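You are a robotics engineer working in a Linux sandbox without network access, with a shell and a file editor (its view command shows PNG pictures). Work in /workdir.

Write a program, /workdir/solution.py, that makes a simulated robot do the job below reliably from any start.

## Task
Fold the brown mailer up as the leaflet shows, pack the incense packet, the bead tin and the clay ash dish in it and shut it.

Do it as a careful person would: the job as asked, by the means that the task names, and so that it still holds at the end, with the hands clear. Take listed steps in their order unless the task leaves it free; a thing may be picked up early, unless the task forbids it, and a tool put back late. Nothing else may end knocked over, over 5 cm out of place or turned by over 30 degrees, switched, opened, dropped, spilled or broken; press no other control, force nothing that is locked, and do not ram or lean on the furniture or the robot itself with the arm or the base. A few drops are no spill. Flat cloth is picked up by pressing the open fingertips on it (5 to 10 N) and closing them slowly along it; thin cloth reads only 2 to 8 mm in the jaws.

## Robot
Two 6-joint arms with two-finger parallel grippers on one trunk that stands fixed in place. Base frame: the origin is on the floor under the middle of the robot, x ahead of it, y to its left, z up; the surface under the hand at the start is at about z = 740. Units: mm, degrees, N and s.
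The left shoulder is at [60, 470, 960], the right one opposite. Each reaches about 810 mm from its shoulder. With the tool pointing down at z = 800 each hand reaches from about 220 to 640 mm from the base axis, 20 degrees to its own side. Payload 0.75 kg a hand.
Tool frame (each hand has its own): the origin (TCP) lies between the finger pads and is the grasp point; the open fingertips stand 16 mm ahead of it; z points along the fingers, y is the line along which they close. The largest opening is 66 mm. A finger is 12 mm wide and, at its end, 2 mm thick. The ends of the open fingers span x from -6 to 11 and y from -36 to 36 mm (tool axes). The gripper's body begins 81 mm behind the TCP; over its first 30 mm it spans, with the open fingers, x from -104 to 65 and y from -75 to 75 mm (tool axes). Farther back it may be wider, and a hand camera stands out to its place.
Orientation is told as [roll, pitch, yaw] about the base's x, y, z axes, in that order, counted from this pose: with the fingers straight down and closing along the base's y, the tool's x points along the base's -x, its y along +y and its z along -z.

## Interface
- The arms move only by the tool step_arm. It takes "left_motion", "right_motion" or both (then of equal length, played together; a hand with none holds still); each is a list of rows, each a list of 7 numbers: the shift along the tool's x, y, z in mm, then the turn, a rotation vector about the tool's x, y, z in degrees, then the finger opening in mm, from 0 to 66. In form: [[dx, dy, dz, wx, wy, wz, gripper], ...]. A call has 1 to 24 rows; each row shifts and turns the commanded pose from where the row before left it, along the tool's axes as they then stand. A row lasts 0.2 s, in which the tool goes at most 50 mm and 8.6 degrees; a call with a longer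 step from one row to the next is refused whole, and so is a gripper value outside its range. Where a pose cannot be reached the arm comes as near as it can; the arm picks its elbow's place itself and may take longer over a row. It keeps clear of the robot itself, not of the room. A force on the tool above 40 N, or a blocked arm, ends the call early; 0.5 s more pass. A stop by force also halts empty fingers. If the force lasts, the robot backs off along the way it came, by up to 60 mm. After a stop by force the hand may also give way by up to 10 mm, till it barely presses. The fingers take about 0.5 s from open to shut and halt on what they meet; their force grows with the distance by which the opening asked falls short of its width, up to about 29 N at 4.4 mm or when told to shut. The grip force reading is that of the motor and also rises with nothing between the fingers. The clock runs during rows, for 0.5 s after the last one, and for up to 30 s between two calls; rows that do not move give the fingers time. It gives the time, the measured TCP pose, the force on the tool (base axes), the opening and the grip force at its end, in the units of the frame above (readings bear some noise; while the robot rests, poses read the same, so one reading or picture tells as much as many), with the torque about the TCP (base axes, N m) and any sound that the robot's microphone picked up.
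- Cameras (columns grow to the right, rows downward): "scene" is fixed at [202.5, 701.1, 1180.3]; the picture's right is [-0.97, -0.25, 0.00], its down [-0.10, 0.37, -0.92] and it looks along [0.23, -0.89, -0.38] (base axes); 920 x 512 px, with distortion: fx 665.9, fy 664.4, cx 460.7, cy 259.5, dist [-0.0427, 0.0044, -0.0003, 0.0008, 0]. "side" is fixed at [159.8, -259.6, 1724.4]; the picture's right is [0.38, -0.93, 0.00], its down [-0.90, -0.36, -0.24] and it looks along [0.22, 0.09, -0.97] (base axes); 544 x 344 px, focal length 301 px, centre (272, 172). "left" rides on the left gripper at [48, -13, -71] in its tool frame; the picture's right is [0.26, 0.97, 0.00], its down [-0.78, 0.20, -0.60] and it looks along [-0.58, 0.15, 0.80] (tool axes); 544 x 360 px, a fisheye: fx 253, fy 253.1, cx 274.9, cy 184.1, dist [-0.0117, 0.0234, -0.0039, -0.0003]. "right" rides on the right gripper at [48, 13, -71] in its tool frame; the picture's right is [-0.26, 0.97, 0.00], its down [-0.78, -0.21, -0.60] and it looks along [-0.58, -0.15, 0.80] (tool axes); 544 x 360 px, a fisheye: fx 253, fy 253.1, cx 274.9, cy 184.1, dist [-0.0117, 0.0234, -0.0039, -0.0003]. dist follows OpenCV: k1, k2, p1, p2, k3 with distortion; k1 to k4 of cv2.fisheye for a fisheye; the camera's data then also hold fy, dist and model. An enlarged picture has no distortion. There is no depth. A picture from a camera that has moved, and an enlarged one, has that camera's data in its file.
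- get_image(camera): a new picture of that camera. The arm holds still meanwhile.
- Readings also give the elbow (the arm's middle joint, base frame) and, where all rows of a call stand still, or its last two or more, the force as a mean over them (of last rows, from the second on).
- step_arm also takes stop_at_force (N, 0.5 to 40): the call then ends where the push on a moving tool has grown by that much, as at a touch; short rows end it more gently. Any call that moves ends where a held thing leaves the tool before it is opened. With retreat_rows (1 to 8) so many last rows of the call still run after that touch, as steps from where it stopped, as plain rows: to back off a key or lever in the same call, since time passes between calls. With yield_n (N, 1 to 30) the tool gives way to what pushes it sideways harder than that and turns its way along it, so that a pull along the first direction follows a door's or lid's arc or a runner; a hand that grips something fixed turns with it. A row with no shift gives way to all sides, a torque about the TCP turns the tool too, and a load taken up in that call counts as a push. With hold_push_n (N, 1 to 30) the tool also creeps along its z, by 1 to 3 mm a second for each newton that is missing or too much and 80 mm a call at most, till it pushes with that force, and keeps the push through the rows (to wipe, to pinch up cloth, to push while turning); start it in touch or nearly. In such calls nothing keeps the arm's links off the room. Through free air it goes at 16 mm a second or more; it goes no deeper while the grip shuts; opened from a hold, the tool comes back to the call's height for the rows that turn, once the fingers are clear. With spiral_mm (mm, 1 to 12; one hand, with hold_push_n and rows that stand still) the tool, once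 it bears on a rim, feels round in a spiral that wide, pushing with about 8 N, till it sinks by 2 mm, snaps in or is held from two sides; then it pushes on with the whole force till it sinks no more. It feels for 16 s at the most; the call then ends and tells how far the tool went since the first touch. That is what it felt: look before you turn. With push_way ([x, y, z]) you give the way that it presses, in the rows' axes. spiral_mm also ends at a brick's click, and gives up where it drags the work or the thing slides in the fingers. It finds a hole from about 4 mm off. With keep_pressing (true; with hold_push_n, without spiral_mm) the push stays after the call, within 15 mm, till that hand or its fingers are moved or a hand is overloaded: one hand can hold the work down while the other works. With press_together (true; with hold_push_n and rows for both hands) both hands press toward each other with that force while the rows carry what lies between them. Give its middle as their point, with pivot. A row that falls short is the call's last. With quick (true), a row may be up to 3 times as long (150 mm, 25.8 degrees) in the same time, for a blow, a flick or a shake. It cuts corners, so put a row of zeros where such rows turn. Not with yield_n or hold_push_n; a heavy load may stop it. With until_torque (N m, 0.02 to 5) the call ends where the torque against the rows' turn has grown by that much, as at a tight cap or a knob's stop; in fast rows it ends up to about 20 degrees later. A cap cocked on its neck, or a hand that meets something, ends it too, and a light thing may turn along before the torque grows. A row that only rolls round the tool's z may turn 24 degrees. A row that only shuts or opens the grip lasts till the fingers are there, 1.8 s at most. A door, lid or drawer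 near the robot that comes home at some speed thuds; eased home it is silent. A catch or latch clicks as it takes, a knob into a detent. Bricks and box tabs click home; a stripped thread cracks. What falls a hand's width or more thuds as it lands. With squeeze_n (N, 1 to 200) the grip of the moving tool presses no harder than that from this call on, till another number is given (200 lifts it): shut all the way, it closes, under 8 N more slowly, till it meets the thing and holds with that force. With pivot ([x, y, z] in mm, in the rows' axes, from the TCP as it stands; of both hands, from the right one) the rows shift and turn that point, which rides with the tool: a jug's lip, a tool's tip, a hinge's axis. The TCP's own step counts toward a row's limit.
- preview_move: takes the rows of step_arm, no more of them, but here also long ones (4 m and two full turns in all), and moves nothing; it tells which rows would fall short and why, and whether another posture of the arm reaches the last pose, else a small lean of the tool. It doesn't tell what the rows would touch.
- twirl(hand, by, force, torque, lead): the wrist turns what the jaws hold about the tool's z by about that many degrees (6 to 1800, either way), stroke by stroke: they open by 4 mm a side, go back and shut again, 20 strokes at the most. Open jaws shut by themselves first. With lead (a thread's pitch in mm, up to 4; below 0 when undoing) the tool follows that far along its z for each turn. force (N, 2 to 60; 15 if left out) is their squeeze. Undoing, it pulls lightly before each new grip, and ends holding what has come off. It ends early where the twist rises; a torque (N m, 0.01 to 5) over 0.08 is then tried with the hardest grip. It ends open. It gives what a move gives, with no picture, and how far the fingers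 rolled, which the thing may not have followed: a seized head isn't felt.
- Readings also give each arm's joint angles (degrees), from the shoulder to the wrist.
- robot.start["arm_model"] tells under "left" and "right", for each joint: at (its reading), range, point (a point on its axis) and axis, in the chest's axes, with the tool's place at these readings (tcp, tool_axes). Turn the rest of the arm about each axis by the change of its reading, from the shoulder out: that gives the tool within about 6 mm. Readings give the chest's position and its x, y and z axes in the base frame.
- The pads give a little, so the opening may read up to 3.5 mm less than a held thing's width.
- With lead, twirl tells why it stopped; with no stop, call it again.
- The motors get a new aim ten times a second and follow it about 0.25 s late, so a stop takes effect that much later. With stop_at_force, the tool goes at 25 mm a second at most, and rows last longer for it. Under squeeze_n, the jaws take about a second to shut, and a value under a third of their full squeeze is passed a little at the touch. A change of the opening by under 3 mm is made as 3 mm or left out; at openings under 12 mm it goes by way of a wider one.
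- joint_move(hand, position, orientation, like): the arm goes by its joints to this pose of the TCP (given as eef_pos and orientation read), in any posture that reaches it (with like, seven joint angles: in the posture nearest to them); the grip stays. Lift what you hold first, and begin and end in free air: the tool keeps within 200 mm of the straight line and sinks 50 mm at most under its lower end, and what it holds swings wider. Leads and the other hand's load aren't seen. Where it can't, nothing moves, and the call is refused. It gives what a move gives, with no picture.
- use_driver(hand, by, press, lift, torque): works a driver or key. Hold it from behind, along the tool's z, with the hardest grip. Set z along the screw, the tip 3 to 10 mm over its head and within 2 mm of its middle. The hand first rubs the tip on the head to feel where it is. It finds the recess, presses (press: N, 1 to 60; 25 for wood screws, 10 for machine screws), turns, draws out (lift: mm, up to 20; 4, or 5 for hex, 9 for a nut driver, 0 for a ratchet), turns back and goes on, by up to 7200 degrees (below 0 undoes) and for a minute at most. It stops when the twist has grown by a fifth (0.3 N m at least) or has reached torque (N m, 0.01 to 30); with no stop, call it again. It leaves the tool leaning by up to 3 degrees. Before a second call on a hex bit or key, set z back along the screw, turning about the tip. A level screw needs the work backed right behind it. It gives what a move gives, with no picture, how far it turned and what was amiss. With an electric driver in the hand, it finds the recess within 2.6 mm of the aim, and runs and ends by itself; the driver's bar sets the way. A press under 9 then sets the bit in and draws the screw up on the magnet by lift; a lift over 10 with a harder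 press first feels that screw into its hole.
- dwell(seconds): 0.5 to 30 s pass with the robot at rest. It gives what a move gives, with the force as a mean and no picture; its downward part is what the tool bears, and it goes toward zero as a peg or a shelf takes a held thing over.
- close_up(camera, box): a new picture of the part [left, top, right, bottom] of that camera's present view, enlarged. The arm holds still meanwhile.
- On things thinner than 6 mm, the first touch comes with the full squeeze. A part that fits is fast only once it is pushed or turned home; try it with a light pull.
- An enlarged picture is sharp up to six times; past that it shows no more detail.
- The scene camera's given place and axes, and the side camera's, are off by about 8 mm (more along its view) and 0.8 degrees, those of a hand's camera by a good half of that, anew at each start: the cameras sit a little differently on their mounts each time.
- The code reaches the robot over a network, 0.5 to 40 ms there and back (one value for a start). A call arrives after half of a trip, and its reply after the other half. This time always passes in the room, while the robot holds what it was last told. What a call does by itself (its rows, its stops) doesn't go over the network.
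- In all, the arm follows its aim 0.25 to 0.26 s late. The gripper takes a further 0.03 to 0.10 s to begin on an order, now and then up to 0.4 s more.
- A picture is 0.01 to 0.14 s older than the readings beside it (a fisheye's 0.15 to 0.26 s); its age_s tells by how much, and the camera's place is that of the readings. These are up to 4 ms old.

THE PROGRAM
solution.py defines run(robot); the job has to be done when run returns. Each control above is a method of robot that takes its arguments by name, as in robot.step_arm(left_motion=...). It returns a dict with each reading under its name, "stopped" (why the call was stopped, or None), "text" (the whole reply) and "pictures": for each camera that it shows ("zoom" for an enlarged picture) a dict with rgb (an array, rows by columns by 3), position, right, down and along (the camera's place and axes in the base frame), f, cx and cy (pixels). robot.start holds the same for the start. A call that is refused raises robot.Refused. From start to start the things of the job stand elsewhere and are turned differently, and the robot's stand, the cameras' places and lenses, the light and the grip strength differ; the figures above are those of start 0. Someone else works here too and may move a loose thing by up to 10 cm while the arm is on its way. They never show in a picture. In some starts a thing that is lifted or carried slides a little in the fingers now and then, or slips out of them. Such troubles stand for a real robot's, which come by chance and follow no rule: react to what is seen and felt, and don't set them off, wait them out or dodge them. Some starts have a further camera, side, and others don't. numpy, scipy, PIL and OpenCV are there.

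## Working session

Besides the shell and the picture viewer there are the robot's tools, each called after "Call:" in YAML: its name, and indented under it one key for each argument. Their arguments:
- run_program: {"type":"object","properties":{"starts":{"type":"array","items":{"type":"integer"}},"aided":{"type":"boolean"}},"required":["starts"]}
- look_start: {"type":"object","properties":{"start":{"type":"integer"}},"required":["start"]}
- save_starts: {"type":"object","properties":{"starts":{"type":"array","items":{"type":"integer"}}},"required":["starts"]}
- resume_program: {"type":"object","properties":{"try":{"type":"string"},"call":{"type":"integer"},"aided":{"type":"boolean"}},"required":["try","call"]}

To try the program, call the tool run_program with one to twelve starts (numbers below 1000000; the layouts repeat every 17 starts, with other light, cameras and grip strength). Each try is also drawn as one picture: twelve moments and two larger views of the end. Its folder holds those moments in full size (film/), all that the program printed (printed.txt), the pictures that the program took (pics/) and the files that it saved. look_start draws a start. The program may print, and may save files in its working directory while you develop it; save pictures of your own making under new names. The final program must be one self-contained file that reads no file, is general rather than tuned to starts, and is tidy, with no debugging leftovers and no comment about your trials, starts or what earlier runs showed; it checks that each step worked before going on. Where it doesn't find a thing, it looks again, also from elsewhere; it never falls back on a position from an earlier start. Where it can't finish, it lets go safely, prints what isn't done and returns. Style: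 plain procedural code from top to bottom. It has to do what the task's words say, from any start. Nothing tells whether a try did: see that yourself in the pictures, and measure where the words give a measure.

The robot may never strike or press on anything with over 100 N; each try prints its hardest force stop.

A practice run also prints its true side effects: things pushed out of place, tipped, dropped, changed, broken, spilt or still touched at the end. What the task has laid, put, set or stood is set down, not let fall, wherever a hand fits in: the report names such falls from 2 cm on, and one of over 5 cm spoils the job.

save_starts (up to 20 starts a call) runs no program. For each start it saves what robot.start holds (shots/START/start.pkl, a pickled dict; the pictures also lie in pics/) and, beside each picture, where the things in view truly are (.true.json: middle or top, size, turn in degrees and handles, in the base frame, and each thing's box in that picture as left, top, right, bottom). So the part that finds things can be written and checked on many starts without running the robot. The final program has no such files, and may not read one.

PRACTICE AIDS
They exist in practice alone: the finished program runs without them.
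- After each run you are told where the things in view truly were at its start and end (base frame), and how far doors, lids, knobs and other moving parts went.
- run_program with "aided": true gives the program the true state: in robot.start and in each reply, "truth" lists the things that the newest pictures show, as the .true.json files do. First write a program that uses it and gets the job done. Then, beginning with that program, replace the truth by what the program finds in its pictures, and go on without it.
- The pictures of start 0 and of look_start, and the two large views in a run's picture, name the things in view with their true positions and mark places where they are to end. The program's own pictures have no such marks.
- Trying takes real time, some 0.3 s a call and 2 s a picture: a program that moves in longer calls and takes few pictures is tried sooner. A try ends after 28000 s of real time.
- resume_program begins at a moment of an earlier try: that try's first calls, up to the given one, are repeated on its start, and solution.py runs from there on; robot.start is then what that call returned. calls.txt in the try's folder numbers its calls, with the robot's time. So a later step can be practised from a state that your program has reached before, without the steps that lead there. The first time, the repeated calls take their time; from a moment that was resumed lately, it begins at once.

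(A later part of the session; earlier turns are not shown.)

Call:
run_program:
  starts: [2000,2001,2002,2003,2006,2008,2010,2015]
  aided: true

```text
start 2000: the program ran to its end; ended at 1215 s after 642 calls; force stops 0; side effects: none; picture: runs/086_start2000/film.png
truly, at the start (base frame, mm): brown mailer middle [357.0, -81.0, 741.0], turned -72.0 degrees; incense packet middle [496.0, -391.0, 749.0], turned -144.0 degrees; brown mailer inside top [361.0, -80.0, 743.0], turned -72.0 degrees; bead tin middle [443.0, 259.0, 749.0], turned 75.0 degrees; clay ash dish middle [268.0, -304.0, 748.0], turned 34.0 degrees; brown mailer left wall top middle [309.0, 71.0, 741.0], turned to 0.0 degrees (shut 90.0, open 0.0); brown mailer left outer wall middle [319.0, 38.0, 741.0], turned to -0.0 degrees (shut 90.0, open 0.0); brown mailer left inner wall middle [299.0, 104.0, 741.0], turned to 0.0 degrees (shut 90.0, open 0.0); brown mailer left back ear middle [403.0, 53.0, 741.0], turned to 0.0 degrees (shut 90.0, open 0.0); brown mailer left front ear middle [243.0, 2.0, 741.0], turned to -0.0 degrees (shut 90.0, open 0.0); brown mailer left lid wing middle [487.0, 70.0, 741.0], turned to 0.0 degrees (shut 90.0, open 0.0); brown mailer back wall middle [439.0, -55.0, 741.0], turned to -0.0 degrees (shut 90.0, open 0.0); brown mailer front wall middle [276.0, -107.0, 741.0], turned to 0.0 degrees (shut 90.0, open 0.0); brown mailer lid middle [519.0, -30.0, 741.0], turned to -0.0 degrees (shut 90.0, open 0.0); clay bough middle [425.0, -505.0, 784.0], turned 0.0 degrees; clay wreath middle [467.0, -563.0, 809.0], turned 0.0 degrees
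truly, at the end (base frame, mm): brown mailer middle [374.0, 33.0, 741.0], turned -93.0 degrees; incense packet middle [384.0, 79.0, 752.0], turned -10.0 degrees; brown mailer inside top [378.0, 33.0, 743.0], turned -93.0 degrees; clay ash dish middle [359.0, 20.0, 751.0], turned 121.0 degrees; brown mailer left wall top middle [379.0, 123.0, 805.0], turned to 82.7 degrees (shut 90.0, open 0.0); brown mailer left front ear middle [349.0, 125.0, 772.0], turned to 89.5 degrees (shut 90.0, open 0.0); brown mailer left outer wall middle [380.0, 126.0, 773.0], turned to 89.6 degrees (shut 90.0, open 0.0); brown mailer left inner wall middle [379.0, 119.0, 774.0], turned to 96.6 degrees (shut 90.0, open 0.0); brown mailer left lid wing middle [380.0, 114.0, 779.0], turned to 92.4 degrees (shut 90.0, open 0.0); brown mailer left back ear middle [409.0, 121.0, 771.0], turned to 89.5 degrees (shut 90.0, open 0.0); brown mailer right wall top middle [369.0, -57.0, 805.0], turned to 81.1 degrees (shut 90.0, open 0.0); clay bough middle [425.0, -505.0, 784.0], turned 0.0 degrees; brown mailer right outer wall middle [368.0, -60.0, 773.0], turned to 89.6 degrees (shut 90.0, open 0.0); brown mailer right front ear middle [338.0, -55.0, 772.0], turned to 89.5 degrees (shut 90.0, open 0.0); brown mailer right inner wall middle [369.0, -53.0, 775.0], turned to 98.2 degrees (shut 90.0, open 0.0); brown mailer lid middle [374.0, 33.0, 802.0], turned to 91.3 degrees (shut 90.0, open 0.0)
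truly, parts that move: brown mailer left wall top turns from 90 (shut) to 0 (open) degrees: 0 at the start, -0.8 to 99 on the way, 82.7 at the end; brown mailer left outer wall turns from 90 (shut) to 0 (open) degrees: -0 at the start, -0.2 to 90.4 on the way, 89.6 at the end; brown mailer left inner wall turns from 90 (shut) to 0 (open) degrees: 0 at the start, 0 to 101.8 on the way, 96.6 at the end; brown mailer left back ear turns from 90 (shut) to 0 (open) degrees: 0 at the start, -31.4 to 146.4 on the way, 89.5 at the end; brown mailer left front ear turns from 90 (shut) to 0 (open) degrees: -0 at the start, -34.9 to 148.8 on the way, 89.5 at the end; brown mailer left lid wing turns from 90 (shut) to 0 (open) degrees: 0 at the start, 0 to 155.9 on the way, 92.4 at the end; brown mailer back wall turns from 90 (shut) to 0 (open) degrees: -0 at the start, -0 to 92.5 on the way, 91.2 at the end; brown mailer front wall turns from 90 (shut) to 0 (open) degrees: 0 at the start, 0 to 150.4 on the way, 89.2 at the end
DONE

start 2001: the program ran to its end; ended at 1199 s after 636 calls; force stops 0; side effects: none; picture: runs/086_start2001/film.png
truly, at the start (base frame, mm): brown mailer middle [357.0, -145.0, 741.0], turned -97.0 degrees; incense packet middle [308.0, -463.0, 749.0], turned -121.0 degrees; brown mailer inside top [361.0, -146.0, 743.0], turned -97.0 degrees; bead tin middle [405.0, 168.0, 749.0], turned 162.0 degrees; clay ash dish middle [497.0, -410.0, 748.0], turned 48.0 degrees; brown mailer left front ear middle [287.0, -22.0, 741.0], turned to -0.0 degrees (shut 90.0, open 0.0); brown mailer left outer wall middle [372.0, -21.0, 741.0], turned to -0.0 degrees (shut 90.0, open 0.0); brown mailer left wall top middle [376.0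, 13.0, 741.0], turned to 0.0 degrees (shut 90.0, open 0.0); brown mailer front wall middle [273.0, -135.0, 741.0], turned to 0.0 degrees (shut 90.0, open 0.0); brown mailer left inner wall middle [381.0, 47.0, 741.0], turned to 0.0 degrees (shut 90.0, open 0.0); brown mailer left back ear middle [454.0, -42.0, 741.0], turned to 0.0 degrees (shut 90.0, open 0.0); brown mailer right inner wall middle [334.0, -338.0, 741.0], turned to 0.0 degrees (shut 90.0, open 0.0); brown mailer back wall middle [442.0, -156.0, 741.0], turned to -0.0 degrees (shut 90.0, open 0.0); brown mailer right wall top middle [338.0, -304.0, 741.0], turned to 0.0 degrees (shut 90.0, open 0.0); clay trunk middle [420.0, -613.0, 810.0], turned -90.0 degrees; clay bough middle [475.0, -555.0, 784.0], turned 0.0 degrees
truly, at the end (base frame, mm): brown mailer middle [376.0, 44.0, 741.0], turned -92.0 degrees; incense packet middle [384.0, 90.0, 752.0], turned -9.0 degrees; bead tin middle [401.0, -7.0, 752.0], turned 74.0 degrees; clay ash dish middle [362.0, 33.0, 751.0], turned 167.0 degrees; brown mailer left wall top middle [379.0, 134.0, 805.0], turned to 82.3 degrees (shut 90.0, open 0.0); brown mailer left front ear middle [348.0, 135.0, 772.0], turned to 89.5 degrees (shut 90.0, open 0.0); brown mailer left outer wall middle [379.0, 137.0, 773.0], turned to 89.6 degrees (shut 90.0, open 0.0); brown mailer left lid wing middle [380.0, 125.0, 779.0], turned to 92.4 degrees (shut 90.0, open 0.0); brown mailer left inner wall middle [379.0, 130.0, 774.0], turned to 97.0 degrees (shut 90.0, open 0.0); brown mailer left back ear middle [408.0, 133.0, 771.0], turned to 89.5 degrees (shut 90.0, open 0.0); brown mailer right wall top middle [373.0, -46.0, 805.0], turned to 80.4 degrees (shut 90.0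, open 0.0); brown mailer lid middle [376.0, 44.0, 802.0], turned to 91.3 degrees (shut 90.0, open 0.0); folded teal t-shirt middle [435.0, 500.0, 771.0], turned -89.0 degrees; brown mailer front wall middle [321.0, 46.0, 773.0], turned to 89.2 degrees (shut 90.0, open 0.0); brown mailer tuck flap middle [324.0, 46.0, 772.0], turned to 88.2 degrees (shut 90.0, open 0.0); brown mailer right front ear middle [342.0, -45.0, 772.0], turned to 89.5 degrees (shut 90.0, open 0.0)
truly, parts that move: brown mailer left front ear turns from 90 (shut) to 0 (open) degrees: -0 at the start, -33.1 to 144.9 on the way, 89.5 at the end; brown mailer left outer wall turns from 90 (shut) to 0 (open) degrees: -0 at the start, -0.2 to 90.4 on the way, 89.6 at the end; brown mailer left wall top turns from 90 (shut) to 0 (open) degrees: 0 at the start, -0.9 to 98.9 on the way, 82.3 at the end; brown mailer front wall turns from 90 (shut) to 0 (open) degrees: 0 at the start, 0 to 149.9 on the way, 89.2 at the end; brown mailer left inner wall turns from 90 (shut) to 0 (open) degrees: 0 at the start, 0 to 109.4 on the way, 97 at the end; brown mailer left back ear turns from 90 (shut) to 0 (open) degrees: 0 at the start, -31.1 to 146.9 on the way, 89.5 at the end; brown mailer right inner wall turns from 90 (shut) to 0 (open) degrees: 0 at the start, 0 to 109.1 on the way, 98.8 at the end; brown mailer back wall turns from 90 (shut) to 0 (open) degrees: -0 at the start, -0 to 92.5 on the way, 91.2 at the end
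DONE

start 2002: the program ran to its end; ended at 1192 s after 636 calls; force stops 0; side effects: none; picture: runs/086_start2002/film.png
truly, at the start (base frame, mm): brown mailer middle [334.0, 12.0, 741.0], turned -72.0 degrees; incense packet middle [500.0, -375.0, 749.0], turned -170.0 degrees; brown mailer inside top [338.0, 13.0, 743.0], turned -72.0 degrees; bead tin middle [446.0, 296.0, 749.0], turned -21.0 degrees; clay ash dish middle [586.0, -210.0, 748.0], turned 59.0 degrees; brown mailer left outer wall middle [295.0, 130.0, 741.0], turned to -0.0 degrees (shut 90.0, open 0.0); brown mailer left back ear middle [378.0, 146.0, 741.0], turned to 0.0 degrees (shut 90.0, open 0.0); brown mailer left wall top middle [284.0, 164.0, 741.0], turned to 0.0 degrees (shut 90.0, open 0.0); brown mailer left inner wall middle [273.0, 196.0, 741.0], turned to 0.0 degrees (shut 90.0, open 0.0); brown mailer left front ear middle [219.0, 93.0, 741.0], turned to -0.0 degrees (shut 90.0, open 0.0); brown mailer right front ear middle [290.0, -123.0, 741.0], turned to -0.0 degrees (shut 90.0, open 0.0); brown mailer back wall middle [415.0, 39.0, 741.0], turned to -0.0 degrees (shut 90.0, open 0.0); brown mailer right wall top middle [384.0, -140.0, 741.0], turned to 0.0 degrees (shut 90.0, open 0.0); brown mailer left lid wing middle [462.0, 165.0, 741.0], turned to 0.0 degrees (shut 90.0, open 0.0); brown mailer right outer wall middle [373.0, -107.0, 741.0], turned to -0.0 degrees (shut 90.0, open 0.0); brown mailer right inner wall middle [395.0, -173.0, 741.0], turned to 0.0 degrees (shut 90.0, open 0.0)
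truly, at the end (base frame, mm): brown mailer middle [375.0, 27.0, 741.0], turned -95.0 degrees; incense packet middle [387.0, 74.0, 752.0], turned -11.0 degrees; bead tin middle [396.0, -24.0, 752.0], turned -128.0 degrees; clay ash dish middle [361.0, 14.0, 751.0], turned 85.0 degrees; brown mailer left wall top middle [382.0, 117.0, 805.0], turned to 82.6 degrees (shut 90.0, open 0.0); brown mailer left front ear middle [352.0, 120.0, 772.0], turned to 89.5 degrees (shut 90.0, open 0.0); clay bough middle [425.0, -455.0, 784.0], turned 0.0 degrees; brown mailer left outer wall middle [383.0, 121.0, 773.0], turned to 89.6 degrees (shut 90.0, open 0.0); clay trunk middle [370.0, -513.0, 810.0], turned -90.0 degrees; brown mailer left lid wing middle [383.0, 109.0, 779.0], turned to 91.2 degrees (shut 90.0, open 0.0); brown mailer left inner wall middle [382.0, 113.0, 774.0], turned to 96.7 degrees (shut 90.0, open 0.0); brown mailer left back ear middle [412.0, 115.0, 771.0], turned to 89.5 degrees (shut 90.0, open 0.0); brown mailer right wall top middle [367.0, -62.0, 805.0], turned to 81.4 degrees (shut 90.0, open 0.0); clay wreath middle [467.0, -513.0, 809.0], turned 0.0 degrees; pegged painting block middle [425.0, -485.0, 756.0], turned -90.0 degrees; brown mailer right outer wall middle [367.0, -66.0, 773.0], turned to 89.6 degrees (shut 90.0, open 0.0)
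truly, parts that move: brown mailer left outer wall turns from 90 (shut) to 0 (open) degrees: -0 at the start, -0.2 to 90.4 on the way, 89.6 at the end; brown mailer left back ear turns from 90 (shut) to 0 (open) degrees: 0 at the start, -30.8 to 148.3 on the way, 89.5 at the end; brown mailer left wall top turns from 90 (shut) to 0 (open) degrees: 0 at the start, -0.9 to 99 on the way, 82.6 at the end; brown mailer left inner wall turns from 90 (shut) to 0 (open) degrees: 0 at the start, 0 to 108.9 on the way, 96.7 at the end; brown mailer left front ear turns from 90 (shut) to 0 (open) degrees: -0 at the start, -32.6 to 148 on the way, 89.5 at the end; brown mailer right front ear turns from 90 (shut) to 0 (open) degrees: -0 at the start, -32.6 to 146.9 on the way, 89.5 at the end; brown mailer back wall turns from 90 (shut) to 0 (open) degrees: -0 at the start, -0.1 to 98.5 on the way, 91.2 at the end; brown mailer right wall top turns from 90 (shut) to 0 (open) degrees: 0 at the start, -1 to 98.6 on the way, 81.4 at the end
DONE

start 2003: the program ran to its end; ended at 1243 s after 649 calls; force stops 0; side effects: none; picture: runs/086_start2003/film.png
truly, at the start (base frame, mm): brown mailer middle [366.0, 60.0, 741.0], turned -110.0 degrees; incense packet middle [389.0, -275.0, 749.0], turned 97.0 degrees; brown mailer inside top [370.0, 58.0, 743.0], turned -110.0 degrees; bead tin middle [435.0, 345.0, 749.0], turned -60.0 degrees; clay ash dish middle [466.0, -223.0, 748.0], turned -9.0 degrees; brown mailer right inner wall middle [300.0, -123.0, 741.0], turned to 0.0 degrees (shut 90.0, open 0.0); brown mailer right wall top middle [311.0, -91.0, 741.0], turned to 0.0 degrees (shut 90.0, open 0.0); brown mailer right outer wall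 middle [323.0, -58.0, 741.0], turned to -0.0 degrees (shut 90.0, open 0.0); brown mailer right back ear middle [406.0, -76.0, 741.0], turned to 0.0 degrees (shut 90.0, open 0.0); brown mailer front wall middle [286.0, 89.0, 741.0], turned to 0.0 degrees (shut 90.0, open 0.0); brown mailer right front ear middle [248.0, -19.0, 741.0], turned to -0.0 degrees (shut 90.0, open 0.0); brown mailer left front ear middle [325.0, 195.0, 741.0], turned to -0.0 degrees (shut 90.0, open 0.0); clay bough middle [425.0, -355.0, 784.0], turned 0.0 degrees; brown mailer right lid wing middle [490.0, -97.0, 741.0], turned to 0.0 degrees (shut 90.0, open 0.0); brown mailer left outer wall middle [408.0, 177.0, 741.0], turned to -0.0 degrees (shut 90.0, open 0.0); clay trunk middle [370.0, -413.0, 810.0], turned -90.0 degrees
truly, at the end (base frame, mm): brown mailer middle [366.0, 40.0, 741.0], turned -94.0 degrees; incense packet middle [379.0, 92.0, 752.0], turned 170.0 degrees; brown mailer inside top [370.0, 40.0, 743.0], turned -94.0 degrees; bead tin middle [388.0, -13.0, 752.0], turned -161.0 degrees; clay ash dish middle [353.0, 30.0, 751.0], turned 70.0 degrees; clay trunk middle [370.0, -413.0, 810.0], turned -90.0 degrees; clay bough middle [425.0, -355.0, 784.0], turned 0.0 degrees; brown mailer left wall top middle [372.0, 130.0, 805.0], turned to 82.5 degrees (shut 90.0, open 0.0); clay wreath middle [467.0, -413.0, 809.0], turned 0.0 degrees; brown mailer left front ear middle [342.0, 132.0, 772.0], turned to 89.5 degrees (shut 90.0, open 0.0); brown mailer left outer wall middle [372.0, 133.0, 773.0], turned to 89.6 degrees (shut 90.0, open 0.0); pegged painting block middle [425.0, -385.0, 756.0], turned -90.0 degrees; brown mailer left lid wing middle [373.0, 121.0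, 779.0], turned to 91.2 degrees (shut 90.0, open 0.0); brown mailer left inner wall middle [372.0, 126.0, 774.0], turned to 96.8 degrees (shut 90.0, open 0.0); brown mailer left back ear middle [401.0, 128.0, 771.0], turned to 89.5 degrees (shut 90.0, open 0.0); brown mailer right wall top middle [359.0, -50.0, 805.0], turned to 82.4 degrees (shut 90.0, open 0.0)
truly, parts that move: brown mailer right inner wall turns from 90 (shut) to 0 (open) degrees: 0 at the start, 0 to 109.8 on the way, 96.9 at the end; brown mailer right wall top turns from 90 (shut) to 0 (open) degrees: 0 at the start, -0.9 to 99.1 on the way, 82.4 at the end; brown mailer right outer wall turns from 90 (shut) to 0 (open) degrees: -0 at the start, -0.1 to 90.4 on the way, 89.6 at the end; brown mailer right back ear turns from 90 (shut) to 0 (open) degrees: 0 at the start, -31.9 to 148.9 on the way, 89.5 at the end; brown mailer front wall turns from 90 (shut) to 0 (open) degrees: 0 at the start, 0 to 151.5 on the way, 89.2 at the end; brown mailer right front ear turns from 90 (shut) to 0 (open) degrees: -0 at the start, -39.1 to 145.8 on the way, 89.5 at the end; brown mailer left front ear turns from 90 (shut) to 0 (open) degrees: -0 at the start, -39.1 to 146.3 on the way, 89.5 at the end; brown mailer right lid wing turns from 90 (shut) to 0 (open) degrees: 0 at the start, 0 to 160.5 on the way, 95.2 at the end
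DONE

start 2006: the program ran to its end; ended at 1199 s after 639 calls; force stops 0; side effects: none; picture: runs/086_start2006/film.png
truly, at the start (base frame, mm): brown mailer middle [348.0, -112.0, 741.0], turned -73.0 degrees; incense packet middle [291.0, -353.0, 749.0], turned -23.0 degrees; brown mailer inside top [352.0, -111.0, 743.0], turned -73.0 degrees; bead tin middle [506.0, 200.0, 749.0], turned -76.0 degrees; clay ash dish middle [519.0, -359.0, 748.0], turned -7.0 degrees; clay bough middle [425.0, -505.0, 784.0], turned 0.0 degrees; clay trunk middle [370.0, -563.0, 810.0], turned -90.0 degrees; clay wreath middle [467.0, -563.0, 809.0], turned 0.0 degrees; brown mailer left outer wall middle [310.0, 7.0, 741.0], turned to -0.0 degrees (shut 90.0, open 0.0); brown mailer left back ear middle [394.0, 22.0, 741.0], turned to 0.0 degrees (shut 90.0, open 0.0); brown mailer left wall top middle [300.0, 41.0, 741.0], turned to 0.0 degrees (shut 90.0, open 0.0); brown mailer left inner wall middle [290.0, 73.0, 741.0], turned to 0.0 degrees (shut 90.0, open 0.0); pegged painting block middle [425.0, -535.0, 756.0], turned -90.0 degrees; brown mailer left front ear middle [234.0, -28.0, 741.0], turned to -0.0 degrees (shut 90.0, open 0.0); brown mailer back wall middle [430.0, -86.0, 741.0], turned to -0.0 degrees (shut 90.0, open 0.0); brown mailer left lid wing middle [478.0, 39.0, 741.0], turned to 0.0 degrees (shut 90.0, open 0.0)
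truly, at the end (base frame, mm): brown mailer middle [371.0, 34.0, 741.0], turned -93.0 degrees; incense packet middle [381.0, 83.0, 752.0], turned 167.0 degrees; brown mailer inside top [375.0, 34.0, 743.0], turned -93.0 degrees; bead tin middle [392.0, -16.0, 752.0], turned -164.0 degrees; clay ash dish middle [359.0, 29.0, 751.0], turned 79.0 degrees; brown mailer left wall top middle [376.0, 124.0, 805.0], turned to 83.8 degrees (shut 90.0, open 0.0); brown mailer left front ear middle [345.0, 125.0, 772.0], turned to 89.5 degrees (shut 90.0, open 0.0); brown mailer left outer wall middle [376.0, 127.0, 773.0], turned to 89.6 degrees (shut 90.0, open 0.0); brown mailer left lid wing middle [377.0, 115.0, 779.0], turned to 91.9 degrees (shut 90.0, open 0.0); brown mailer left inner wall middle [376.0, 120.0, 774.0], turned to 95.5 degrees (shut 90.0, open 0.0); brown mailer left back ear middle [405.0, 122.0, 771.0], turned to 89.5 degrees (shut 90.0, open 0.0); brown mailer right wall top middle [366.0, -56.0, 805.0], turned to 80.1 degrees (shut 90.0, open 0.0); clay bough middle [425.0, -505.0, 784.0], turned 0.0 degrees; brown mailer right outer wall middle [366.0, -60.0, 773.0], turned to 89.6 degrees (shut 90.0, open 0.0); brown mailer right front ear middle [335.0, -54.0, 772.0], turned to 89.5 degrees (shut 90.0, open 0.0); brown mailer right inner wall middle [366.0, -52.0, 775.0], turned to 99.1 degrees (shut 90.0, open 0.0)
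truly, parts that move: brown mailer left outer wall turns from 90 (shut) to 0 (open) degrees: -0 at the start, -0.2 to 90.4 on the way, 89.6 at the end; brown mailer left back ear turns from 90 (shut) to 0 (open) degrees: 0 at the start, -32 to 146.8 on the way, 89.5 at the end; brown mailer left wall top turns from 90 (shut) to 0 (open) degrees: 0 at the start, -0.5 to 98.9 on the way, 83.8 at the end; brown mailer left inner wall turns from 90 (shut) to 0 (open) degrees: 0 at the start, 0 to 101.8 on the way, 95.5 at the end; brown mailer left front ear turns from 90 (shut) to 0 (open) degrees: -0 at the start, -35.4 to 149.1 on the way, 89.5 at the end; brown mailer back wall turns from 90 (shut) to 0 (open) degrees: -0 at the start, -0 to 92.6 on the way, 91.2 at the end; brown mailer left lid wing turns from 90 (shut) to 0 (open) degrees: 0 at the start, 0 to 154.8 on the way, 91.9 at the end; brown mailer right front ear turns from 90 (shut) to 0 (open) degrees: -0 at the start, -35.4 to 142.1 on the way, 89.5 at the end
DONE

start 2008: the program ran to its end; ended at 1176 s after 630 calls; force stops 0; side effects: none; picture: runs/086_start2008/film.png
truly, at the start (base frame, mm): brown mailer middle [361.0, 95.0, 741.0], turned -79.0 degrees; incense packet middle [426.0, -223.0, 749.0], turned -178.0 degrees; brown mailer inside top [365.0, 96.0, 743.0], turned -79.0 degrees; bead tin middle [434.0, 375.0, 749.0], turned 172.0 degrees; clay ash dish middle [540.0, -129.0, 748.0], turned 169.0 degrees; brown mailer right wall top middle [391.0, -62.0, 741.0], turned to 0.0 degrees (shut 90.0, open 0.0); brown mailer right outer wall middle [384.0, -28.0, 741.0], turned to -0.0 degrees (shut 90.0, open 0.0); brown mailer right front ear middle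 [300.0, -32.0, 741.0], turned to -0.0 degrees (shut 90.0, open 0.0); brown mailer right inner wall middle [397.0, -95.0, 741.0], turned to 0.0 degrees (shut 90.0, open 0.0); brown mailer left outer wall middle [338.0, 218.0, 741.0], turned to -0.0 degrees (shut 90.0, open 0.0); brown mailer left wall top middle [331.0, 252.0, 741.0], turned to 0.0 degrees (shut 90.0, open 0.0); brown mailer left back ear middle [423.0, 223.0, 741.0], turned to 0.0 degrees (shut 90.0, open 0.0); brown mailer right back ear middle [465.0, -1.0, 741.0], turned to 0.0 degrees (shut 90.0, open 0.0); brown mailer left inner wall middle [325.0, 286.0, 741.0], turned to 0.0 degrees (shut 90.0, open 0.0); brown mailer left front ear middle [257.0, 191.0, 741.0], turned to -0.0 degrees (shut 90.0, open 0.0); brown mailer front wall middle [277.0, 79.0, 741.0], turned to 0.0 degrees (shut 90.0, open 0.0)
truly, at the end (base frame, mm): brown mailer middle [374.0, 38.0, 741.0], turned -92.0 degrees; incense packet middle [376.0, 88.0, 752.0], turned -8.0 degrees; clay ash dish middle [358.0, 29.0, 751.0], turned -107.0 degrees; clay trunk middle [420.0, -413.0, 810.0], turned -90.0 degrees; brown mailer left wall top middle [377.0, 128.0, 805.0], turned to 82.1 degrees (shut 90.0, open 0.0); clay bough middle [475.0, -355.0, 784.0], turned 0.0 degrees; brown mailer left front ear middle [346.0, 129.0, 772.0], turned to 89.5 degrees (shut 90.0, open 0.0); brown mailer left outer wall middle [377.0, 131.0, 773.0], turned to 89.6 degrees (shut 90.0, open 0.0); brown mailer left lid wing middle [377.0, 119.0, 779.0], turned to 91.4 degrees (shut 90.0, open 0.0); brown mailer left inner wall middle [376.0, 124.0, 774.0], turned to 97.2 degrees (shut 90.0, open 0.0); brown mailer left back ear middle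 [406.0, 127.0, 771.0], turned to 89.5 degrees (shut 90.0, open 0.0); clay wreath middle [517.0, -413.0, 809.0], turned 0.0 degrees; pegged painting block middle [475.0, -385.0, 756.0], turned -90.0 degrees; brown mailer right wall top middle [370.0, -52.0, 805.0], turned to 80.6 degrees (shut 90.0, open 0.0); brown mailer right front ear middle [340.0, -51.0, 772.0], turned to 89.5 degrees (shut 90.0, open 0.0); brown mailer right outer wall middle [370.0, -56.0, 773.0], turned to 89.6 degrees (shut 90.0, open 0.0)
truly, parts that move: brown mailer right wall top turns from 90 (shut) to 0 (open) degrees: 0 at the start, -1 to 98.9 on the way, 80.6 at the end; brown mailer right outer wall turns from 90 (shut) to 0 (open) degrees: -0 at the start, -0.2 to 90.4 on the way, 89.6 at the end; brown mailer right front ear turns from 90 (shut) to 0 (open) degrees: -0 at the start, -42.6 to 145.8 on the way, 89.5 at the end; brown mailer right inner wall turns from 90 (shut) to 0 (open) degrees: 0 at the start, 0 to 110.5 on the way, 98.7 at the end; brown mailer left outer wall turns from 90 (shut) to 0 (open) degrees: -0 at the start, -0.2 to 90.4 on the way, 89.6 at the end; brown mailer left wall top turns from 90 (shut) to 0 (open) degrees: 0 at the start, -0.9 to 98.7 on the way, 82.1 at the end; brown mailer left back ear turns from 90 (shut) to 0 (open) degrees: 0 at the start, -31 to 145.2 on the way, 89.5 at the end; brown mailer right back ear turns from 90 (shut) to 0 (open) degrees: 0 at the start, -31 to 146.7 on the way, 89.5 at the end
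DONE

start 2010: the program ran to its end; ended at 1198 s after 634 calls; force stops 0; side effects: none; picture: runs/086_start2010/film.png
truly, at the start (base frame, mm): brown mailer middle [373.0, -67.0, 741.0], turned -77.0 degrees; incense packet middle [321.0, -357.0, 749.0], turned 145.0 degrees; brown mailer inside top [377.0, -66.0, 743.0], turned -77.0 degrees; bead tin middle [567.0, 291.0, 749.0], turned 32.0 degrees; clay ash dish middle [567.0, -236.0, 748.0], turned -143.0 degrees; brown mailer right front ear middle [317.0, -197.0, 741.0], turned to -0.0 degrees (shut 90.0, open 0.0); brown mailer left front ear middle [265.0, 25.0, 741.0], turned to -0.0 degrees (shut 90.0, open 0.0); brown mailer left outer wall middle [345.0, 55.0, 741.0], turned to -0.0 degrees (shut 90.0, open 0.0); brown mailer right wall top middle [410.0, -222.0, 741.0], turned to 0.0 degrees (shut 90.0, open 0.0); brown mailer left wall top middle [337.0, 89.0, 741.0], turned to 0.0 degrees (shut 90.0, open 0.0); brown mailer right inner wall middle [418.0, -256.0, 741.0], turned to 0.0 degrees (shut 90.0, open 0.0); brown mailer right outer wall middle [402.0, -188.0, 741.0], turned to -0.0 degrees (shut 90.0, open 0.0); brown mailer left inner wall middle [329.0, 122.0, 741.0], turned to 0.0 degrees (shut 90.0, open 0.0); clay trunk middle [420.0, -463.0, 810.0], turned -90.0 degrees; clay bough middle [475.0, -405.0, 784.0], turned 0.0 degrees; brown mailer front wall middle [290.0, -86.0, 741.0], turned to 0.0 degrees (shut 90.0, open 0.0)
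truly, at the end (base frame, mm): brown mailer middle [377.0, 31.0, 741.0], turned -94.0 degrees; brown mailer inside top [381.0, 31.0, 743.0], turned -94.0 degrees; bead tin middle [396.0, -18.0, 752.0], turned -30.0 degrees; clay ash dish middle [363.0, 24.0, 751.0], turned -104.0 degrees; brown mailer left wall top middle [383.0, 121.0, 805.0], turned to 82.2 degrees (shut 90.0, open 0.0); clay trunk middle [420.0, -463.0, 810.0], turned -90.0 degrees; brown mailer left front ear middle [352.0, 123.0, 772.0], turned to 89.5 degrees (shut 90.0, open 0.0); brown mailer left outer wall middle [383.0, 124.0, 773.0], turned to 89.6 degrees (shut 90.0, open 0.0); clay bough middle [475.0, -405.0, 784.0], turned 0.0 degrees; brown mailer left inner wall middle [383.0, 117.0, 774.0], turned to 97.1 degrees (shut 90.0, open 0.0); brown mailer left lid wing middle [384.0, 112.0, 779.0], turned to 92.1 degrees (shut 90.0, open 0.0); brown mailer left back ear middle [412.0, 119.0, 771.0], turned to 89.5 degrees (shut 90.0, open 0.0); brown mailer right wall top middle [371.0, -59.0, 805.0], turned to 81.9 degrees (shut 90.0, open 0.0); pegged painting block middle [475.0, -435.0, 756.0], turned -90.0 degrees; clay wreath middle [517.0, -463.0, 809.0], turned 0.0 degrees; brown mailer right outer wall middle [371.0, -62.0, 773.0], turned to 89.6 degrees (shut 90.0, open 0.0)
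truly, parts that move: brown mailer right front ear turns from 90 (shut) to 0 (open) degrees: -0 at the start, -37 to 148 on the way, 89.5 at the end; brown mailer left front ear turns from 90 (shut) to 0 (open) degrees: -0 at the start, -37 to 151.3 on the way, 89.5 at the end; brown mailer left outer wall turns from 90 (shut) to 0 (open) degrees: -0 at the start, -0.2 to 90.4 on the way, 89.6 at the end; brown mailer right wall top turns from 90 (shut) to 0 (open) degrees: 0 at the start, -1.1 to 99 on the way, 81.9 at the end; brown mailer left wall top turns from 90 (shut) to 0 (open) degrees: 0 at the start, -0.9 to 98.9 on the way, 82.2 at the end; brown mailer right inner wall turns from 90 (shut) to 0 (open) degrees: 0 at the start, 0 to 109.8 on the way, 97.4 at the end; brown mailer right outer wall turns from 90 (shut) to 0 (open) degrees: -0 at the start, -0.1 to 90.4 on the way, 89.6 at the end; brown mailer left inner wall turns from 90 (shut) to 0 (open) degrees: 0 at the start, 0 to 109.9 on the way, 97.1 at the end
DONE

start 2015: the program ran to its end; ended at 1325 s after 693 calls; force stops 0; side effects: none; picture: runs/086_start2015/film.png
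truly, at the start (base frame, mm): brown mailer middle [321.0, -183.0, 741.0], turned -74.0 degrees; incense packet middle [480.0, -411.0, 749.0], turned -39.0 degrees; brown mailer inside top [325.0, -182.0, 743.0], turned -74.0 degrees; bead tin middle [422.0, 132.0, 749.0], turned 165.0 degrees; clay ash dish middle [571.0, -312.0, 748.0], turned -9.0 degrees; brown mailer left back ear middle [369.0, -50.0, 741.0], turned to 0.0 degrees (shut 90.0, open 0.0); brown mailer left wall top middle [276.0, -30.0, 741.0], turned to 0.0 degrees (shut 90.0, open 0.0); brown mailer left outer wall middle [285.0, -63.0, 741.0], turned to -0.0 degrees (shut 90.0, open 0.0); brown mailer left inner wall middle [266.0, 3.0, 741.0], turned to 0.0 degrees (shut 90.0, open 0.0); brown mailer left lid wing middle [454.0, -34.0, 741.0], turned to 0.0 degrees (shut 90.0, open 0.0); clay bough middle [425.0, -555.0, 784.0], turned 0.0 degrees; brown mailer back wall middle [403.0, -159.0, 741.0], turned to -0.0 degrees (shut 90.0, open 0.0); brown mailer left front ear middle [208.0, -98.0, 741.0], turned to -0.0 degrees (shut 90.0, open 0.0); clay trunk middle [370.0, -613.0, 810.0], turned -90.0 degrees; clay wreath middle [467.0, -613.0, 809.0], turned 0.0 degrees; brown mailer lid middle [483.0, -135.0, 741.0], turned to -0.0 degrees (shut 90.0, open 0.0)
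truly, at the end (base frame, mm): brown mailer middle [378.0, 27.0, 741.0], turned -93.0 degrees; incense packet middle [389.0, 80.0, 752.0], turned -11.0 degrees; brown mailer inside top [382.0, 27.0, 743.0], turned -93.0 degrees; bead tin middle [399.0, -22.0, 752.0], turned 71.0 degrees; clay ash dish middle [362.0, 27.0, 751.0], turned 32.0 degrees; brown mailer left wall top middle [382.0, 117.0, 805.0], turned to 81.6 degrees (shut 90.0, open 0.0); brown mailer left front ear middle [352.0, 119.0, 772.0], turned to 89.5 degrees (shut 90.0, open 0.0); brown mailer left outer wall middle [382.0, 121.0, 773.0], turned to 89.6 degrees (shut 90.0, open 0.0); brown mailer left lid wing middle [383.0, 109.0, 779.0], turned to 90.7 degrees (shut 90.0, open 0.0); brown mailer left inner wall middle [382.0, 113.0, 775.0], turned to 97.6 degrees (shut 90.0, open 0.0); brown mailer left back ear middle [412.0, 116.0, 771.0], turned to 89.5 degrees (shut 90.0, open 0.0); folded teal t-shirt middle [385.0, 500.0, 771.0], turned -89.0 degrees; brown mailer right wall top middle [373.0, -63.0, 805.0], turned to 83.8 degrees (shut 90.0, open 0.0); brown mailer right front ear middle [342.0, -61.0, 772.0], turned to 89.5 degrees (shut 90.0, open 0.0); brown mailer right outer wall middle [373.0, -66.0, 773.0], turned to 89.6 degrees (shut 90.0, open 0.0); folded teal t-shirt middle [390.0, 507.0, 750.0], turned -91.0 degrees
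truly, parts that move: brown mailer left back ear turns from 90 (shut) to 0 (open) degrees: 0 at the start, -29.6 to 147.3 on the way, 89.5 at the end; brown mailer left wall top turns from 90 (shut) to 0 (open) degrees: 0 at the start, -0.7 to 98.8 on the way, 81.6 at the end; brown mailer left outer wall turns from 90 (shut) to 0 (open) degrees: -0 at the start, -0.2 to 90.4 on the way, 89.6 at the end; brown mailer left inner wall turns from 90 (shut) to 0 (open) degrees: 0 at the start, 0 to 110 on the way, 97.6 at the end; brown mailer left lid wing turns from 90 (shut) to 0 (open) degrees: 0 at the start, 0 to 156.8 on the way, 90.7 at the end; brown mailer back wall turns from 90 (shut) to 0 (open) degrees: -0 at the start, -0.1 to 92.5 on the way, 91.2 at the end; brown mailer left front ear turns from 90 (shut) to 0 (open) degrees: -0 at the start, -43.5 to 146.6 on the way, 89.5 at the end; brown mailer lid turns from 90 (shut) to 0 (open) degrees: -0 at the start, -1.8 to 91.4 on the way, 91.3 at the end
Not yet done: shut the lid
Not yet done: shut the lid
Not yet done: shut the lid
DONE
```

```bash
cd /workdir; grep -h "CENSUS\|!!" runs/086_start*/log.txt; echo; sed -n '/mark roll_sides/,$p' runs/086_start2015/log.txt | cut -c1-260
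```

```text
CENSUS pre lw=92.5 rw=92.5 lid=1.5 ince [-45.6   6.8  12. ] 83 bead [47.4 24.4 12. ] 78 clay [ 14.1 -15.1  11. ] 34
CENSUS end lw=92.4 ince [-46.5   7.6  12. ] 83 bead [48.8 24.6 12. ] 77 clay [ 13.8 -14.3  11. ] 34
CENSUS pre lw=92.5 rw=96.7 lid=1.0 ince [-46.3   7.4  12. ] 82 bead [50.1 26.8 12. ] 165 clay [ 11.5 -13.6  11. ] 78
CENSUS end lw=92.4 lid=91.3 flap=88.2 ince [-46.3   6.4  12. ] 83 bead [50.1 26.8 12. ] 166 clay [ 11.5 -13.6  11. ] 79
CENSUS pre lw=91.2 rw=92.4 lid=1.4 ince [-47.    8.9  12. ] 84 bead [49.9 26.4 12. ] 147 clay [ 15.1 -11.7  11. ] 0
CENSUS end lw=91.2 ince [-47.9   7.9  12. ] 84 bead [49.  25.4 12. ] 147 clay [ 14.2 -12.8  11. ] 0
CENSUS pre lw=91.4 rw=95.4 lid=1.5 ince [-51.6   9.3  12. ] 85 bead [50.7 25.7 12. ] 113 clay [ 10.7 -12.5  11. ] 164
CENSUS end lw=91.2 ince [-52.8   9.3  12. ] 84 bead [51.3 25.6 12. ] 113 clay [ 10.9 -12.3  11. ] 164
CENSUS pre lw=91.9 rw=93.2 lid=1.4 ince [-49.5   7.4  12. ] 80 bead [48.8 23.6 12. ] 109 clay [  5.6 -11.7  11. ] 172
CENSUS end lw=91.9 ince [-49.5   7.4  12. ] 80 bead [48.8 23.6 12. ] 109 clay [  5.6 -11.7  11. ] 172
CENSUS pre lw=91.4 rw=92.2 lid=0.8 ince [-51.    0.2  12. ] 84 bead [48.2 23.7 12. ] 178 clay [  8.6 -15.7  11. ] 164
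CENSUS end lw=91.4 ince [-50.    0.3  12. ] 84 bead [48.2 23.7 12. ] 178 clay [  9.6 -15.7  11. ] 165
CENSUS pre lw=92.2 rw=91.6 lid=1.6 ince [-49.6   6.6  12. ] 83 bead [47.6 22.4 12. ] 64 clay [  8.  -13.5  11. ] 170
CENSUS end lw=92.1 ince [-49.6   6.6  12. ] 83 bead [47.6 22.4 12. ] 64 clay [  8.  -13.5  11. ] 170
CENSUS pre lw=93.1 rw=92.4 lid=0.9 ince [-57.5   8.   12. ] 83 bead [48.8 23.6 12. ] 164 clay [  1.8 -15.9  11. ] 125
!! [603] Not yet done: shut the lid
!! [632] Not yet done: shut the lid
!! [661] Not yet done: shut the lid
CENSUS end lw=90.7 ince [-53.5   8.2  12. ] 82 bead [47.8 23.5 12. ] 164 clay [  0.8 -16.   11. ] 125

== mark roll_sides call 377 t 744.3 cpu 41
   [380] seen incense packet [ 478. -410.] 0.86 err [-2.  1.] -2
   [392] set -0.41 42.90
[400 t781] contents l2 0.95 [368.   28.2 -90.9] err [-3.   0.2 -0.9] tilt 0 
   [400] packed ince [-15.    0.8] 91 s0.74 / [-14.   1.  12.] 91 tilt 0;
[415 t810] contents l2 0.94 [368.   29.  -90.9] err [-3.   1.  -0.9] tilt 0 
   [415] packed ince [-46.1   4.3] 83 s0.76 / [-46.   5.  12.] 84 tilt 0;
   [418] seen bead tin [529. 226.] 0.92 err [-2.  0.] 16
   [429] set -1.60 48.50
[435 t844] contents l2 0.95 [367.5  30.6 -90.9] err [-2.5  0.6 -0.9] tilt 0 
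   [435] packed ince [-46.1   4.3] 83 s0.77 / [-46.   6.  12.] 83 tilt 0; bead [14.6 22.2] 91 s0.92 / [15. 23. 12.] 164 tilt 0;
[448 t869] contents l2 0.96 [370.8  29.6 -90.4] err [-3.2  0.6 -0.4] tilt 0 
   [448] packed ince [-58.1   6.6] 83 s0.73 / [-58.   8.  12.] 83 tilt 0; bead [47.8 23.4] 90 s0.92 / [49. 23. 12.] 164 tilt 0;
   [452] seen clay ash dish [ 569. -310.] 0.94 err [-2.  2.] 9
   [465] set 1.66 46.60
[473 t911] contents l2 0.93 [370.8  29.5 -90.7] err [-3.2  0.5 -0.7] tilt 0 
   [473] packed ince [-57.1   7.3] 85 s0.73 / [-58.   8.  12.] 84 tilt 0; bead [48.7 23.6] 91 s0.92 / [48. 23. 12.] 165 tilt 0; clay [  2.2 -15. ] 91 s0.79 / [  1. -16.  11.] 126 tilt 0;
== mark pack_things call 473 t 911.2 cpu 48
[485 t930] turn_in_wing l2 0.94 [373.9  26.2 -91.7] err [-3.1  1.2 -0.7] tilt 0 
[502 t968] turn_in_wing l2 0.92 [372.6  24.3 -90.9] err [-2.4  0.3  0.1] tilt 0 lw=96/93
[515 t990] turn_in_wing r2 0.86 [374.6  25.2 -90.5] err [-2.4  0.2  0.5] tilt 0 
[531 t1027] turn_in_wing r2 0.86 [374.2  26.1 -90.4] err [-2.8  0.1  0.6] tilt 0 rw=94/92
== mark fold_wings call 532 t 1029.9 cpu 52
[537 t1038] turn_in_flap r2 0.89 [374.8  25.9 -90.6] err [-2.2 -0.1  0.4] tilt 0 
   [542] level 0.28
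[546 t1050] turn_in_flap l2 0.90 [374.8  26.2 -91. ] err [-2.2  0.2 -0. ] tilt 0 
[561 t1087] turn_in_flap l2 0.93 [377.8  27.9 -93.1] err [-3.2  0.9 -0.1] tilt 0 flap=55/54
CENSUS pre lw=93.1 rw=92.4 lid=0.9 ince [-57.5   8.   12. ] 83 bead [48.8 23.6 12. ] 164 clay [  1.8 -15.9  11. ] 125
[603 t1150] shut_lid l2 0.96 [376.5  26.2 -93.1] err [-2.5  0.2 -0.1] tilt 0 lid=78/78 flap=101/99
!! [603] Not yet done: shut the lid
   [609] level 0.05
[613 t1166] shut_lid l2 0.96 [376.8  26.7 -93. ] err [-2.2  0.7 -0. ] tilt 0 lid=78/78 flap=100/99
[632 t1207] shut_lid l2 0.96 [375.7  26.9 -93. ] err [-2.3  0.9 -0. ] tilt 0 lid=78/79 flap=100/98
!! [632] Not yet done: shut the lid
   [638] level 0.18
[642 t1223] shut_lid l2 0.95 [376.2  26.8 -93.2] err [-1.8 -0.2 -0.2] tilt 0 lid=78/79 flap=125/99
[661 t1264] shut_lid l2 0.97 [375.6  27.3 -93.1] err [-2.4  0.3 -0.1] tilt 0 lid=78/79 flap=101/98
!! [661] Not yet done: shut the lid
   [667] level 0.16
[671 t1280] shut_lid l2 0.97 [375.7  27.6 -93.2] err [-2.3  0.6 -0.2] tilt 0 lid=78/79 flap=102/98
[691 t1321] shut_lid l2 0.95 [375.   27.6 -93.3] err [-3.   0.6 -0.3] tilt 0 lid=89/91 flap=108/88
== mark shut call 692 t 1325.0 cpu 63
CENSUS end lw=90.7 ince [-53.5   8.2  12. ] 82 bead [47.8 23.5 12. ] 164 clay [  0.8 -16.   11. ] 125
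```

```bash
cd /workdir; cat pack.py
```

```text
from work import *

# ---------------------------------------------------------------- finding and carrying the things

TABLE_VIEWS = [((255, 230, 340), (410, 310)), ((400, 130, 340), (440, 330)), ((400, 300, 300), (570, 300)),
               ((330, 300, 330), (330, 470)), ((420, 190, 330), (600, 120)), ((400, 220, 340), (330, 60))]
GRIP_HEIGHT = 10.5


def table_view(job, hand, eye, target):
    """A picture of a part of the table on a hand's own side."""
    mirror = np.array([1, -SIDE[hand], 1])
    return view_from(job, hand, mirror * eye + TABLE * Z, mirror * [*target, TABLE]).camera


def in_mailer_frame(job, points):
    return (points - job.origin) @ job.frame


def in_box(job, thing):
    return np.all(np.abs(in_mailer_frame(job, thing.place)[:2]) < (85, 52))


def find_things(job, names, hands=tuple(SIDE)):
    """Look over the table from one place after another till the named things have been seen."""
    best = {}
    for eye, target in TABLE_VIEWS:
        for hand in hands:
            job.table_views.append(table_view(job, hand, eye, target))
            for thing in (spot_thing(job.table_views[-1], name, MAP) for name in names):
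                if thing.score > (best[thing.name].score if thing.name in best else 0.62) and not in_box(job, thing):
                    best[thing.name] = thing
        if len(best) == len(names):
            job.things.update(best)
            job.probe(("things", best))
            return
    raise Failed("could not find the " + " and the ".join(set(names) - set(best)))


def hand_for(job, thing):
    return "left" if thing.place[1] > 20 else "right"


def gripping(place, R, grip):
    """The pose in which the pads lie on either side of a low thing that stands at a place."""
    return place + GRIP_HEIGHT * Z + 7 * R[:, 2], R, grip


def packing_axes(lean, tilt=0.0):
    """Tool axes in the mailer's frame: closing from side to side, leaning away from the standing lid."""
    return turn(Y, tilt) @ turn(X, lean) @ tool(-Z, X, Y)


def grip_axes(job, hand, thing, lean):
    """Of the ways to grip a thing across its width, one that suits the arm and keeps the hand off what is around."""
    mailer = cKDTree(mailer_points(job))

    def strain(R):
        joints = [tip_joints(hand, gripping(thing.place + up * Z, R, 0)[0], R) for up in (0, 85)]
        if any(q is None for q in joints):
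            return 1e6
        points = hand_points(hand, joints, 66).reshape(-1, 3)
        low = points[points[:, 2] < TABLE + 145]
        return (sum(map(discomfort, joints)) ** 2 / 6 + abs(joints[0][5] + 60) / 12
                + (-SIDE[hand] * (low[:, 1] - thing.place[1])).max() / 2 + max(low[:, 0].max() - 630, 0)
                + 3 * max(175 - points[:, 0].min(), 0)
                + 10 * max(28 - mailer.query(low[low[:, 2] > TABLE + 25])[0].min(), 0))

    yaws = thing.yaw + np.array([90, 270]) if thing.name == "incense packet" else np.arange(0, 360, 15)
    return min((turn(Z, yaw) @ packing_axes(lean) for yaw in yaws), key=strain)


def pick(job, name, lean):
    """Pick a thing up from the table, after a last look at it from just above; gives the hand that holds it."""
    for _ in range(8):
        thing = job.things[name]
        hand = hand_for(job, thing)
        park(job, OTHER[hand])
        R = grip_axes(job, hand, thing, lean)
        p = gripping(thing.place, R, 66)[0]
        if np.linalg.norm(aim_pose(job, hand)[0] - p) > 70:
            travel(job, hand, p + 95 * Z, R, 66)
        travel(job, hand, p + 42 * Z, R, 66, rest=2)
        seen = spot_thing(hand_view(job, hand).camera, name, patch(thing.place, 170, CELL))
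        job.probe(("seen", seen))
        if seen.score < 0.5:
            travel(job, hand, p + 95 * Z, R)
            find_things(job, [name], (hand, OTHER[hand]))
            continue
        job.things[name], twist = seen, (seen.yaw - thing.yaw + 90) % 180 - 90
        if np.linalg.norm(seen.place - thing.place) > 12 or abs(twist) > 10:
            continue
        R = turn(Z, twist) @ R
        p, grip = gripping(seen.place, R, 66)[0], seen.width + 14
        arrive(job, hand, line_path(job, hand, [(p + 26 * Z, R, grip), (p + 2 * Z, R, grip)], 12))
        if tip_pose(job, hand)[0][2] < p[2] + 7:
            play(job, {hand: line_path(job, hand, [(p, R, grip)] + [(p, R, 0)] * 6)}, squeeze_n=18)
            job.probe("shut")
            if abs(job.reply[hand + "_opening"] + 1.5 - seen.width) < 4:
                job.carrying = True
                return hand
        play(job, {hand: line_path(job, hand, [(p, R, 66)] * 3 + [(p + 42 * Z, R, 66)])}, squeeze_n=200)
    raise Failed("could not get hold of the " + name)


def set_down(job, hand, p, R, grip, highest):
    """Lower the carried thing the last bit, till it stands, and open the fingers, unless it stands too high."""
    play(job, {hand: line_path(job, hand, [(p, R, 0), (p, R, 0, -4 * Z)], 5)})
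    height = tip_pose(job, hand)[0][2] - p[2]
    job.probe(("set", height, job.reply[hand + "_opening"]))
    if height > highest:
        raise Failed("what the %s hand carries does not come down" % hand)
    job.carrying = False
    play(job, {hand: line_path(job, hand, [(p, R, grip, -2 * Z), (p, R, grip), (p, R, grip)])}, squeeze_n=200)


def put_down(job, hand, name, place, R):
    """Carry a thing to a place on the table and set it down there."""
    p = gripping(place, R, 0)[0]
    travel(job, hand, p + 45 * Z, R, 0)
    arrive(job, hand, line_path(job, hand, [(p + 14 * Z, R, 0)], 14))
    set_down(job, hand, p, R, SIZES[name][1] + 14, THING_HEIGHT)
    play(job, {hand: line_path(job, hand, [(p + 95 * Z, R, job.arm[hand].grip)])})
    job.things[name].place = place


def handle(job, name, lean, deliver):
    """Pick a thing up and deliver it; where that fails, put it back. Gives whether all went well."""
    hand = pick(job, name, lean)
    p, R = aim_pose(job, hand)
    try:
        try:
            play(job, {hand: line_path(job, hand, [(p + 40 * Z, R, 0)], 14)})
            deliver(hand)
            return True
        except Failed as trouble:
            if isinstance(trouble, Slipped) or not job.carrying:
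                raise
            print("Putting the %s back: %s" % (name, trouble))
            p, R_now = aim_pose(job, hand)
            play(job, {hand: line_path(job, hand, [(p - max(TABLE + 100 - p[2], 0) * R_now[:, 2], R_now, 0)])})
            put_down(job, hand, name, job.things[name].place, R)
    except Slipped:
        print("The %s has slipped out of the fingers." % name)
        job.carrying = False
        back_off(job)
    return False


# ---------------------------------------------------------------- room to work

WORK_LIE = np.array([368.0, 36, -90])


def work_area(lie):
    """Points of the table that the blank covers at a lie, or over which the hands work low down."""
    grid = patch(np.zeros(3), 350, 10.0).reshape(-1, 3)
    x, y = np.abs(grid[:, 0]), grid[:, 1]
    origin, frame = lie_frame(lie)
    body, beside, lid = (x <= 240) & (np.abs(y) <= 110), np.abs(y + 10) <= 30, (x <= 140) & (y > 0) & (y < 290)
    return origin + grid[body | beside | lid] @ frame.T


def swept_area(job, lie):
    """Points of the table over which the flat blank slides on its way to a lie."""
    points, way = in_mailer_frame(job, mailer_points(job)), map(lie_frame, np.linspace(job.lie, lie, 24))
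    return np.concatenate([origin + points @ frame.T for origin, frame in way])


def radius(name):
    return np.hypot(*SIZES[name]) / 2 if name == "incense packet" else 25


def free_place(job, thing, lie, needed):
    """The nearest place beside the lid's lie where the table is bare and out of the way."""
    origin, frame = lie_frame(lie)
    side, reach = SIDE[hand_for(job, thing)], radius(thing.name) + 12
    places = [origin + frame @ [side * x, y, 0] for x in range(180, 301, 10) for y in range(70, 211, 10)]
    others = [other for other in job.things.values() if other is not thing]
    bare = [(camera, colours(camera)["brown"]) for camera in job.table_views]
    for place in sorted(places, key=lambda place: np.linalg.norm(place - thing.place)):
        around = patch(place, reach, 6.0).reshape(-1, 3)
        around = around[(np.linalg.norm(around - place, axis=1) < reach)
                        & (np.linalg.norm(around - thing.place, axis=1) > radius(thing.name) + 15)]
        if needed.query(place)[0] > reach + 3 \
                and all(np.linalg.norm(place - other.place) > reach + radius(other.name) + 12 for other in others) \
                and np.max([from_above(camera, brown, around) for camera, brown in bare], 0).min(initial=1) > 0.3:
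            return place
    raise Failed("there is no room to put the %s aside" % thing.name)


def make_room(job, needed):
    """Put aside the things that lie on some needed points of the table."""
    for name in SIZES:
        for _ in range(5):
            if cKDTree(needed).query(job.things[name].place)[0] > radius(name) + 6:
                break
            place = free_place(job, job.things[name], WORK_LIE, cKDTree(np.r_[needed, work_area(WORK_LIE)]))
            if not handle(job, name, 0, lambda hand: put_down(job, hand, name, place, aim_pose(job, hand)[1])):
                find_things(job, [name])
        else:
            raise Failed("could not put the %s aside" % name)


# ---------------------------------------------------------------- packing

PACKING = {"incense packet": (48, 2), "bead tin": (50, 23), "clay ash dish": (0, -14)}


def packing_lean(y):
    """How far a hand must lean away from the standing lid, with its fingertips so far back in the box."""
    return np.interp(y, [-16, 0, 22], [5, 13, 27])


def clearance(job, name, place, others):
    """How near a thing set at a place in the box, or the fingers beside it, would come to other things."""
    length, width = SIZES[name]
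    rim = [[width / 2 * cos(a), width / 2 * sin(a) + (length - width) / 2 * np.sign(sin(a)), 0]
           for a in range(5, 360, 10)]
    fingers = [[s * (width / 2 + out), y, 0] for s in (1, -1) for out in (4, 9) for y in (-9, 0, 9)]
    points = job.origin + (place + np.r_[rim, fingers]) @ job.frame.T
    return min([beyond_rim(other.name, other.yaw, *(points - other.place).T[:2]).min() for other in others], default=99)


def put_in(job, hand, name, place):
    """Set the carried thing on the mailer's floor."""
    R = packing_axes(packing_lean(place[1]))
    p, back = gripping(place, R, 0)[0], R[:, 2] / R[2, 2]
    here, R_here = aim_pose(job, hand)
    play(job, {hand: line_path(job, hand, [(here + 50 * Z, R_here, 0)])})
    travel(job, hand, *placed_station(job, p + 85 * back + 12 * Z, R, 0)[:3])
    job.probe("over")
    arrive(job, hand, box_path(job, hand, [(p + 70 * back, R, 0), (p + 22 * Z, R, 0)], 16))
    set_down(job, hand, *placed_station(job, p, R, SIZES[name][1] + 7)[:3], 13)
    move(job, hand, [(p + 20 * Z, R, job.arm[hand].grip), (p + 95 * back, R, job.arm[hand].grip)], step=14)


def shove(job, thing, x):
    """Push a thing along the floor with shut fingers, to an end of the box, where open ones do not fit."""
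    place, way = in_mailer_frame(job, thing.place), np.sign(x)
    hand, R = "left" if way > 0 else "right", packing_axes(packing_lean(place[1]))
    p = gripping(place + 4 * Z - way * (thing.width / 2 + 12) * X, R, 0)[0]
    end = p + (x - place[0] + 7 * way) * X + Z
    approach(job, hand, p, R, 0, -90 * R[:, 2])
    job.probe("beside")
    move(job, hand, [(end, R, 0)], step=5)
    insist(job, hand, 1)
    job.probe("shoved")
    leave(job, hand, 3 * Z - 10 * way * X, -90 * R[:, 2])
```

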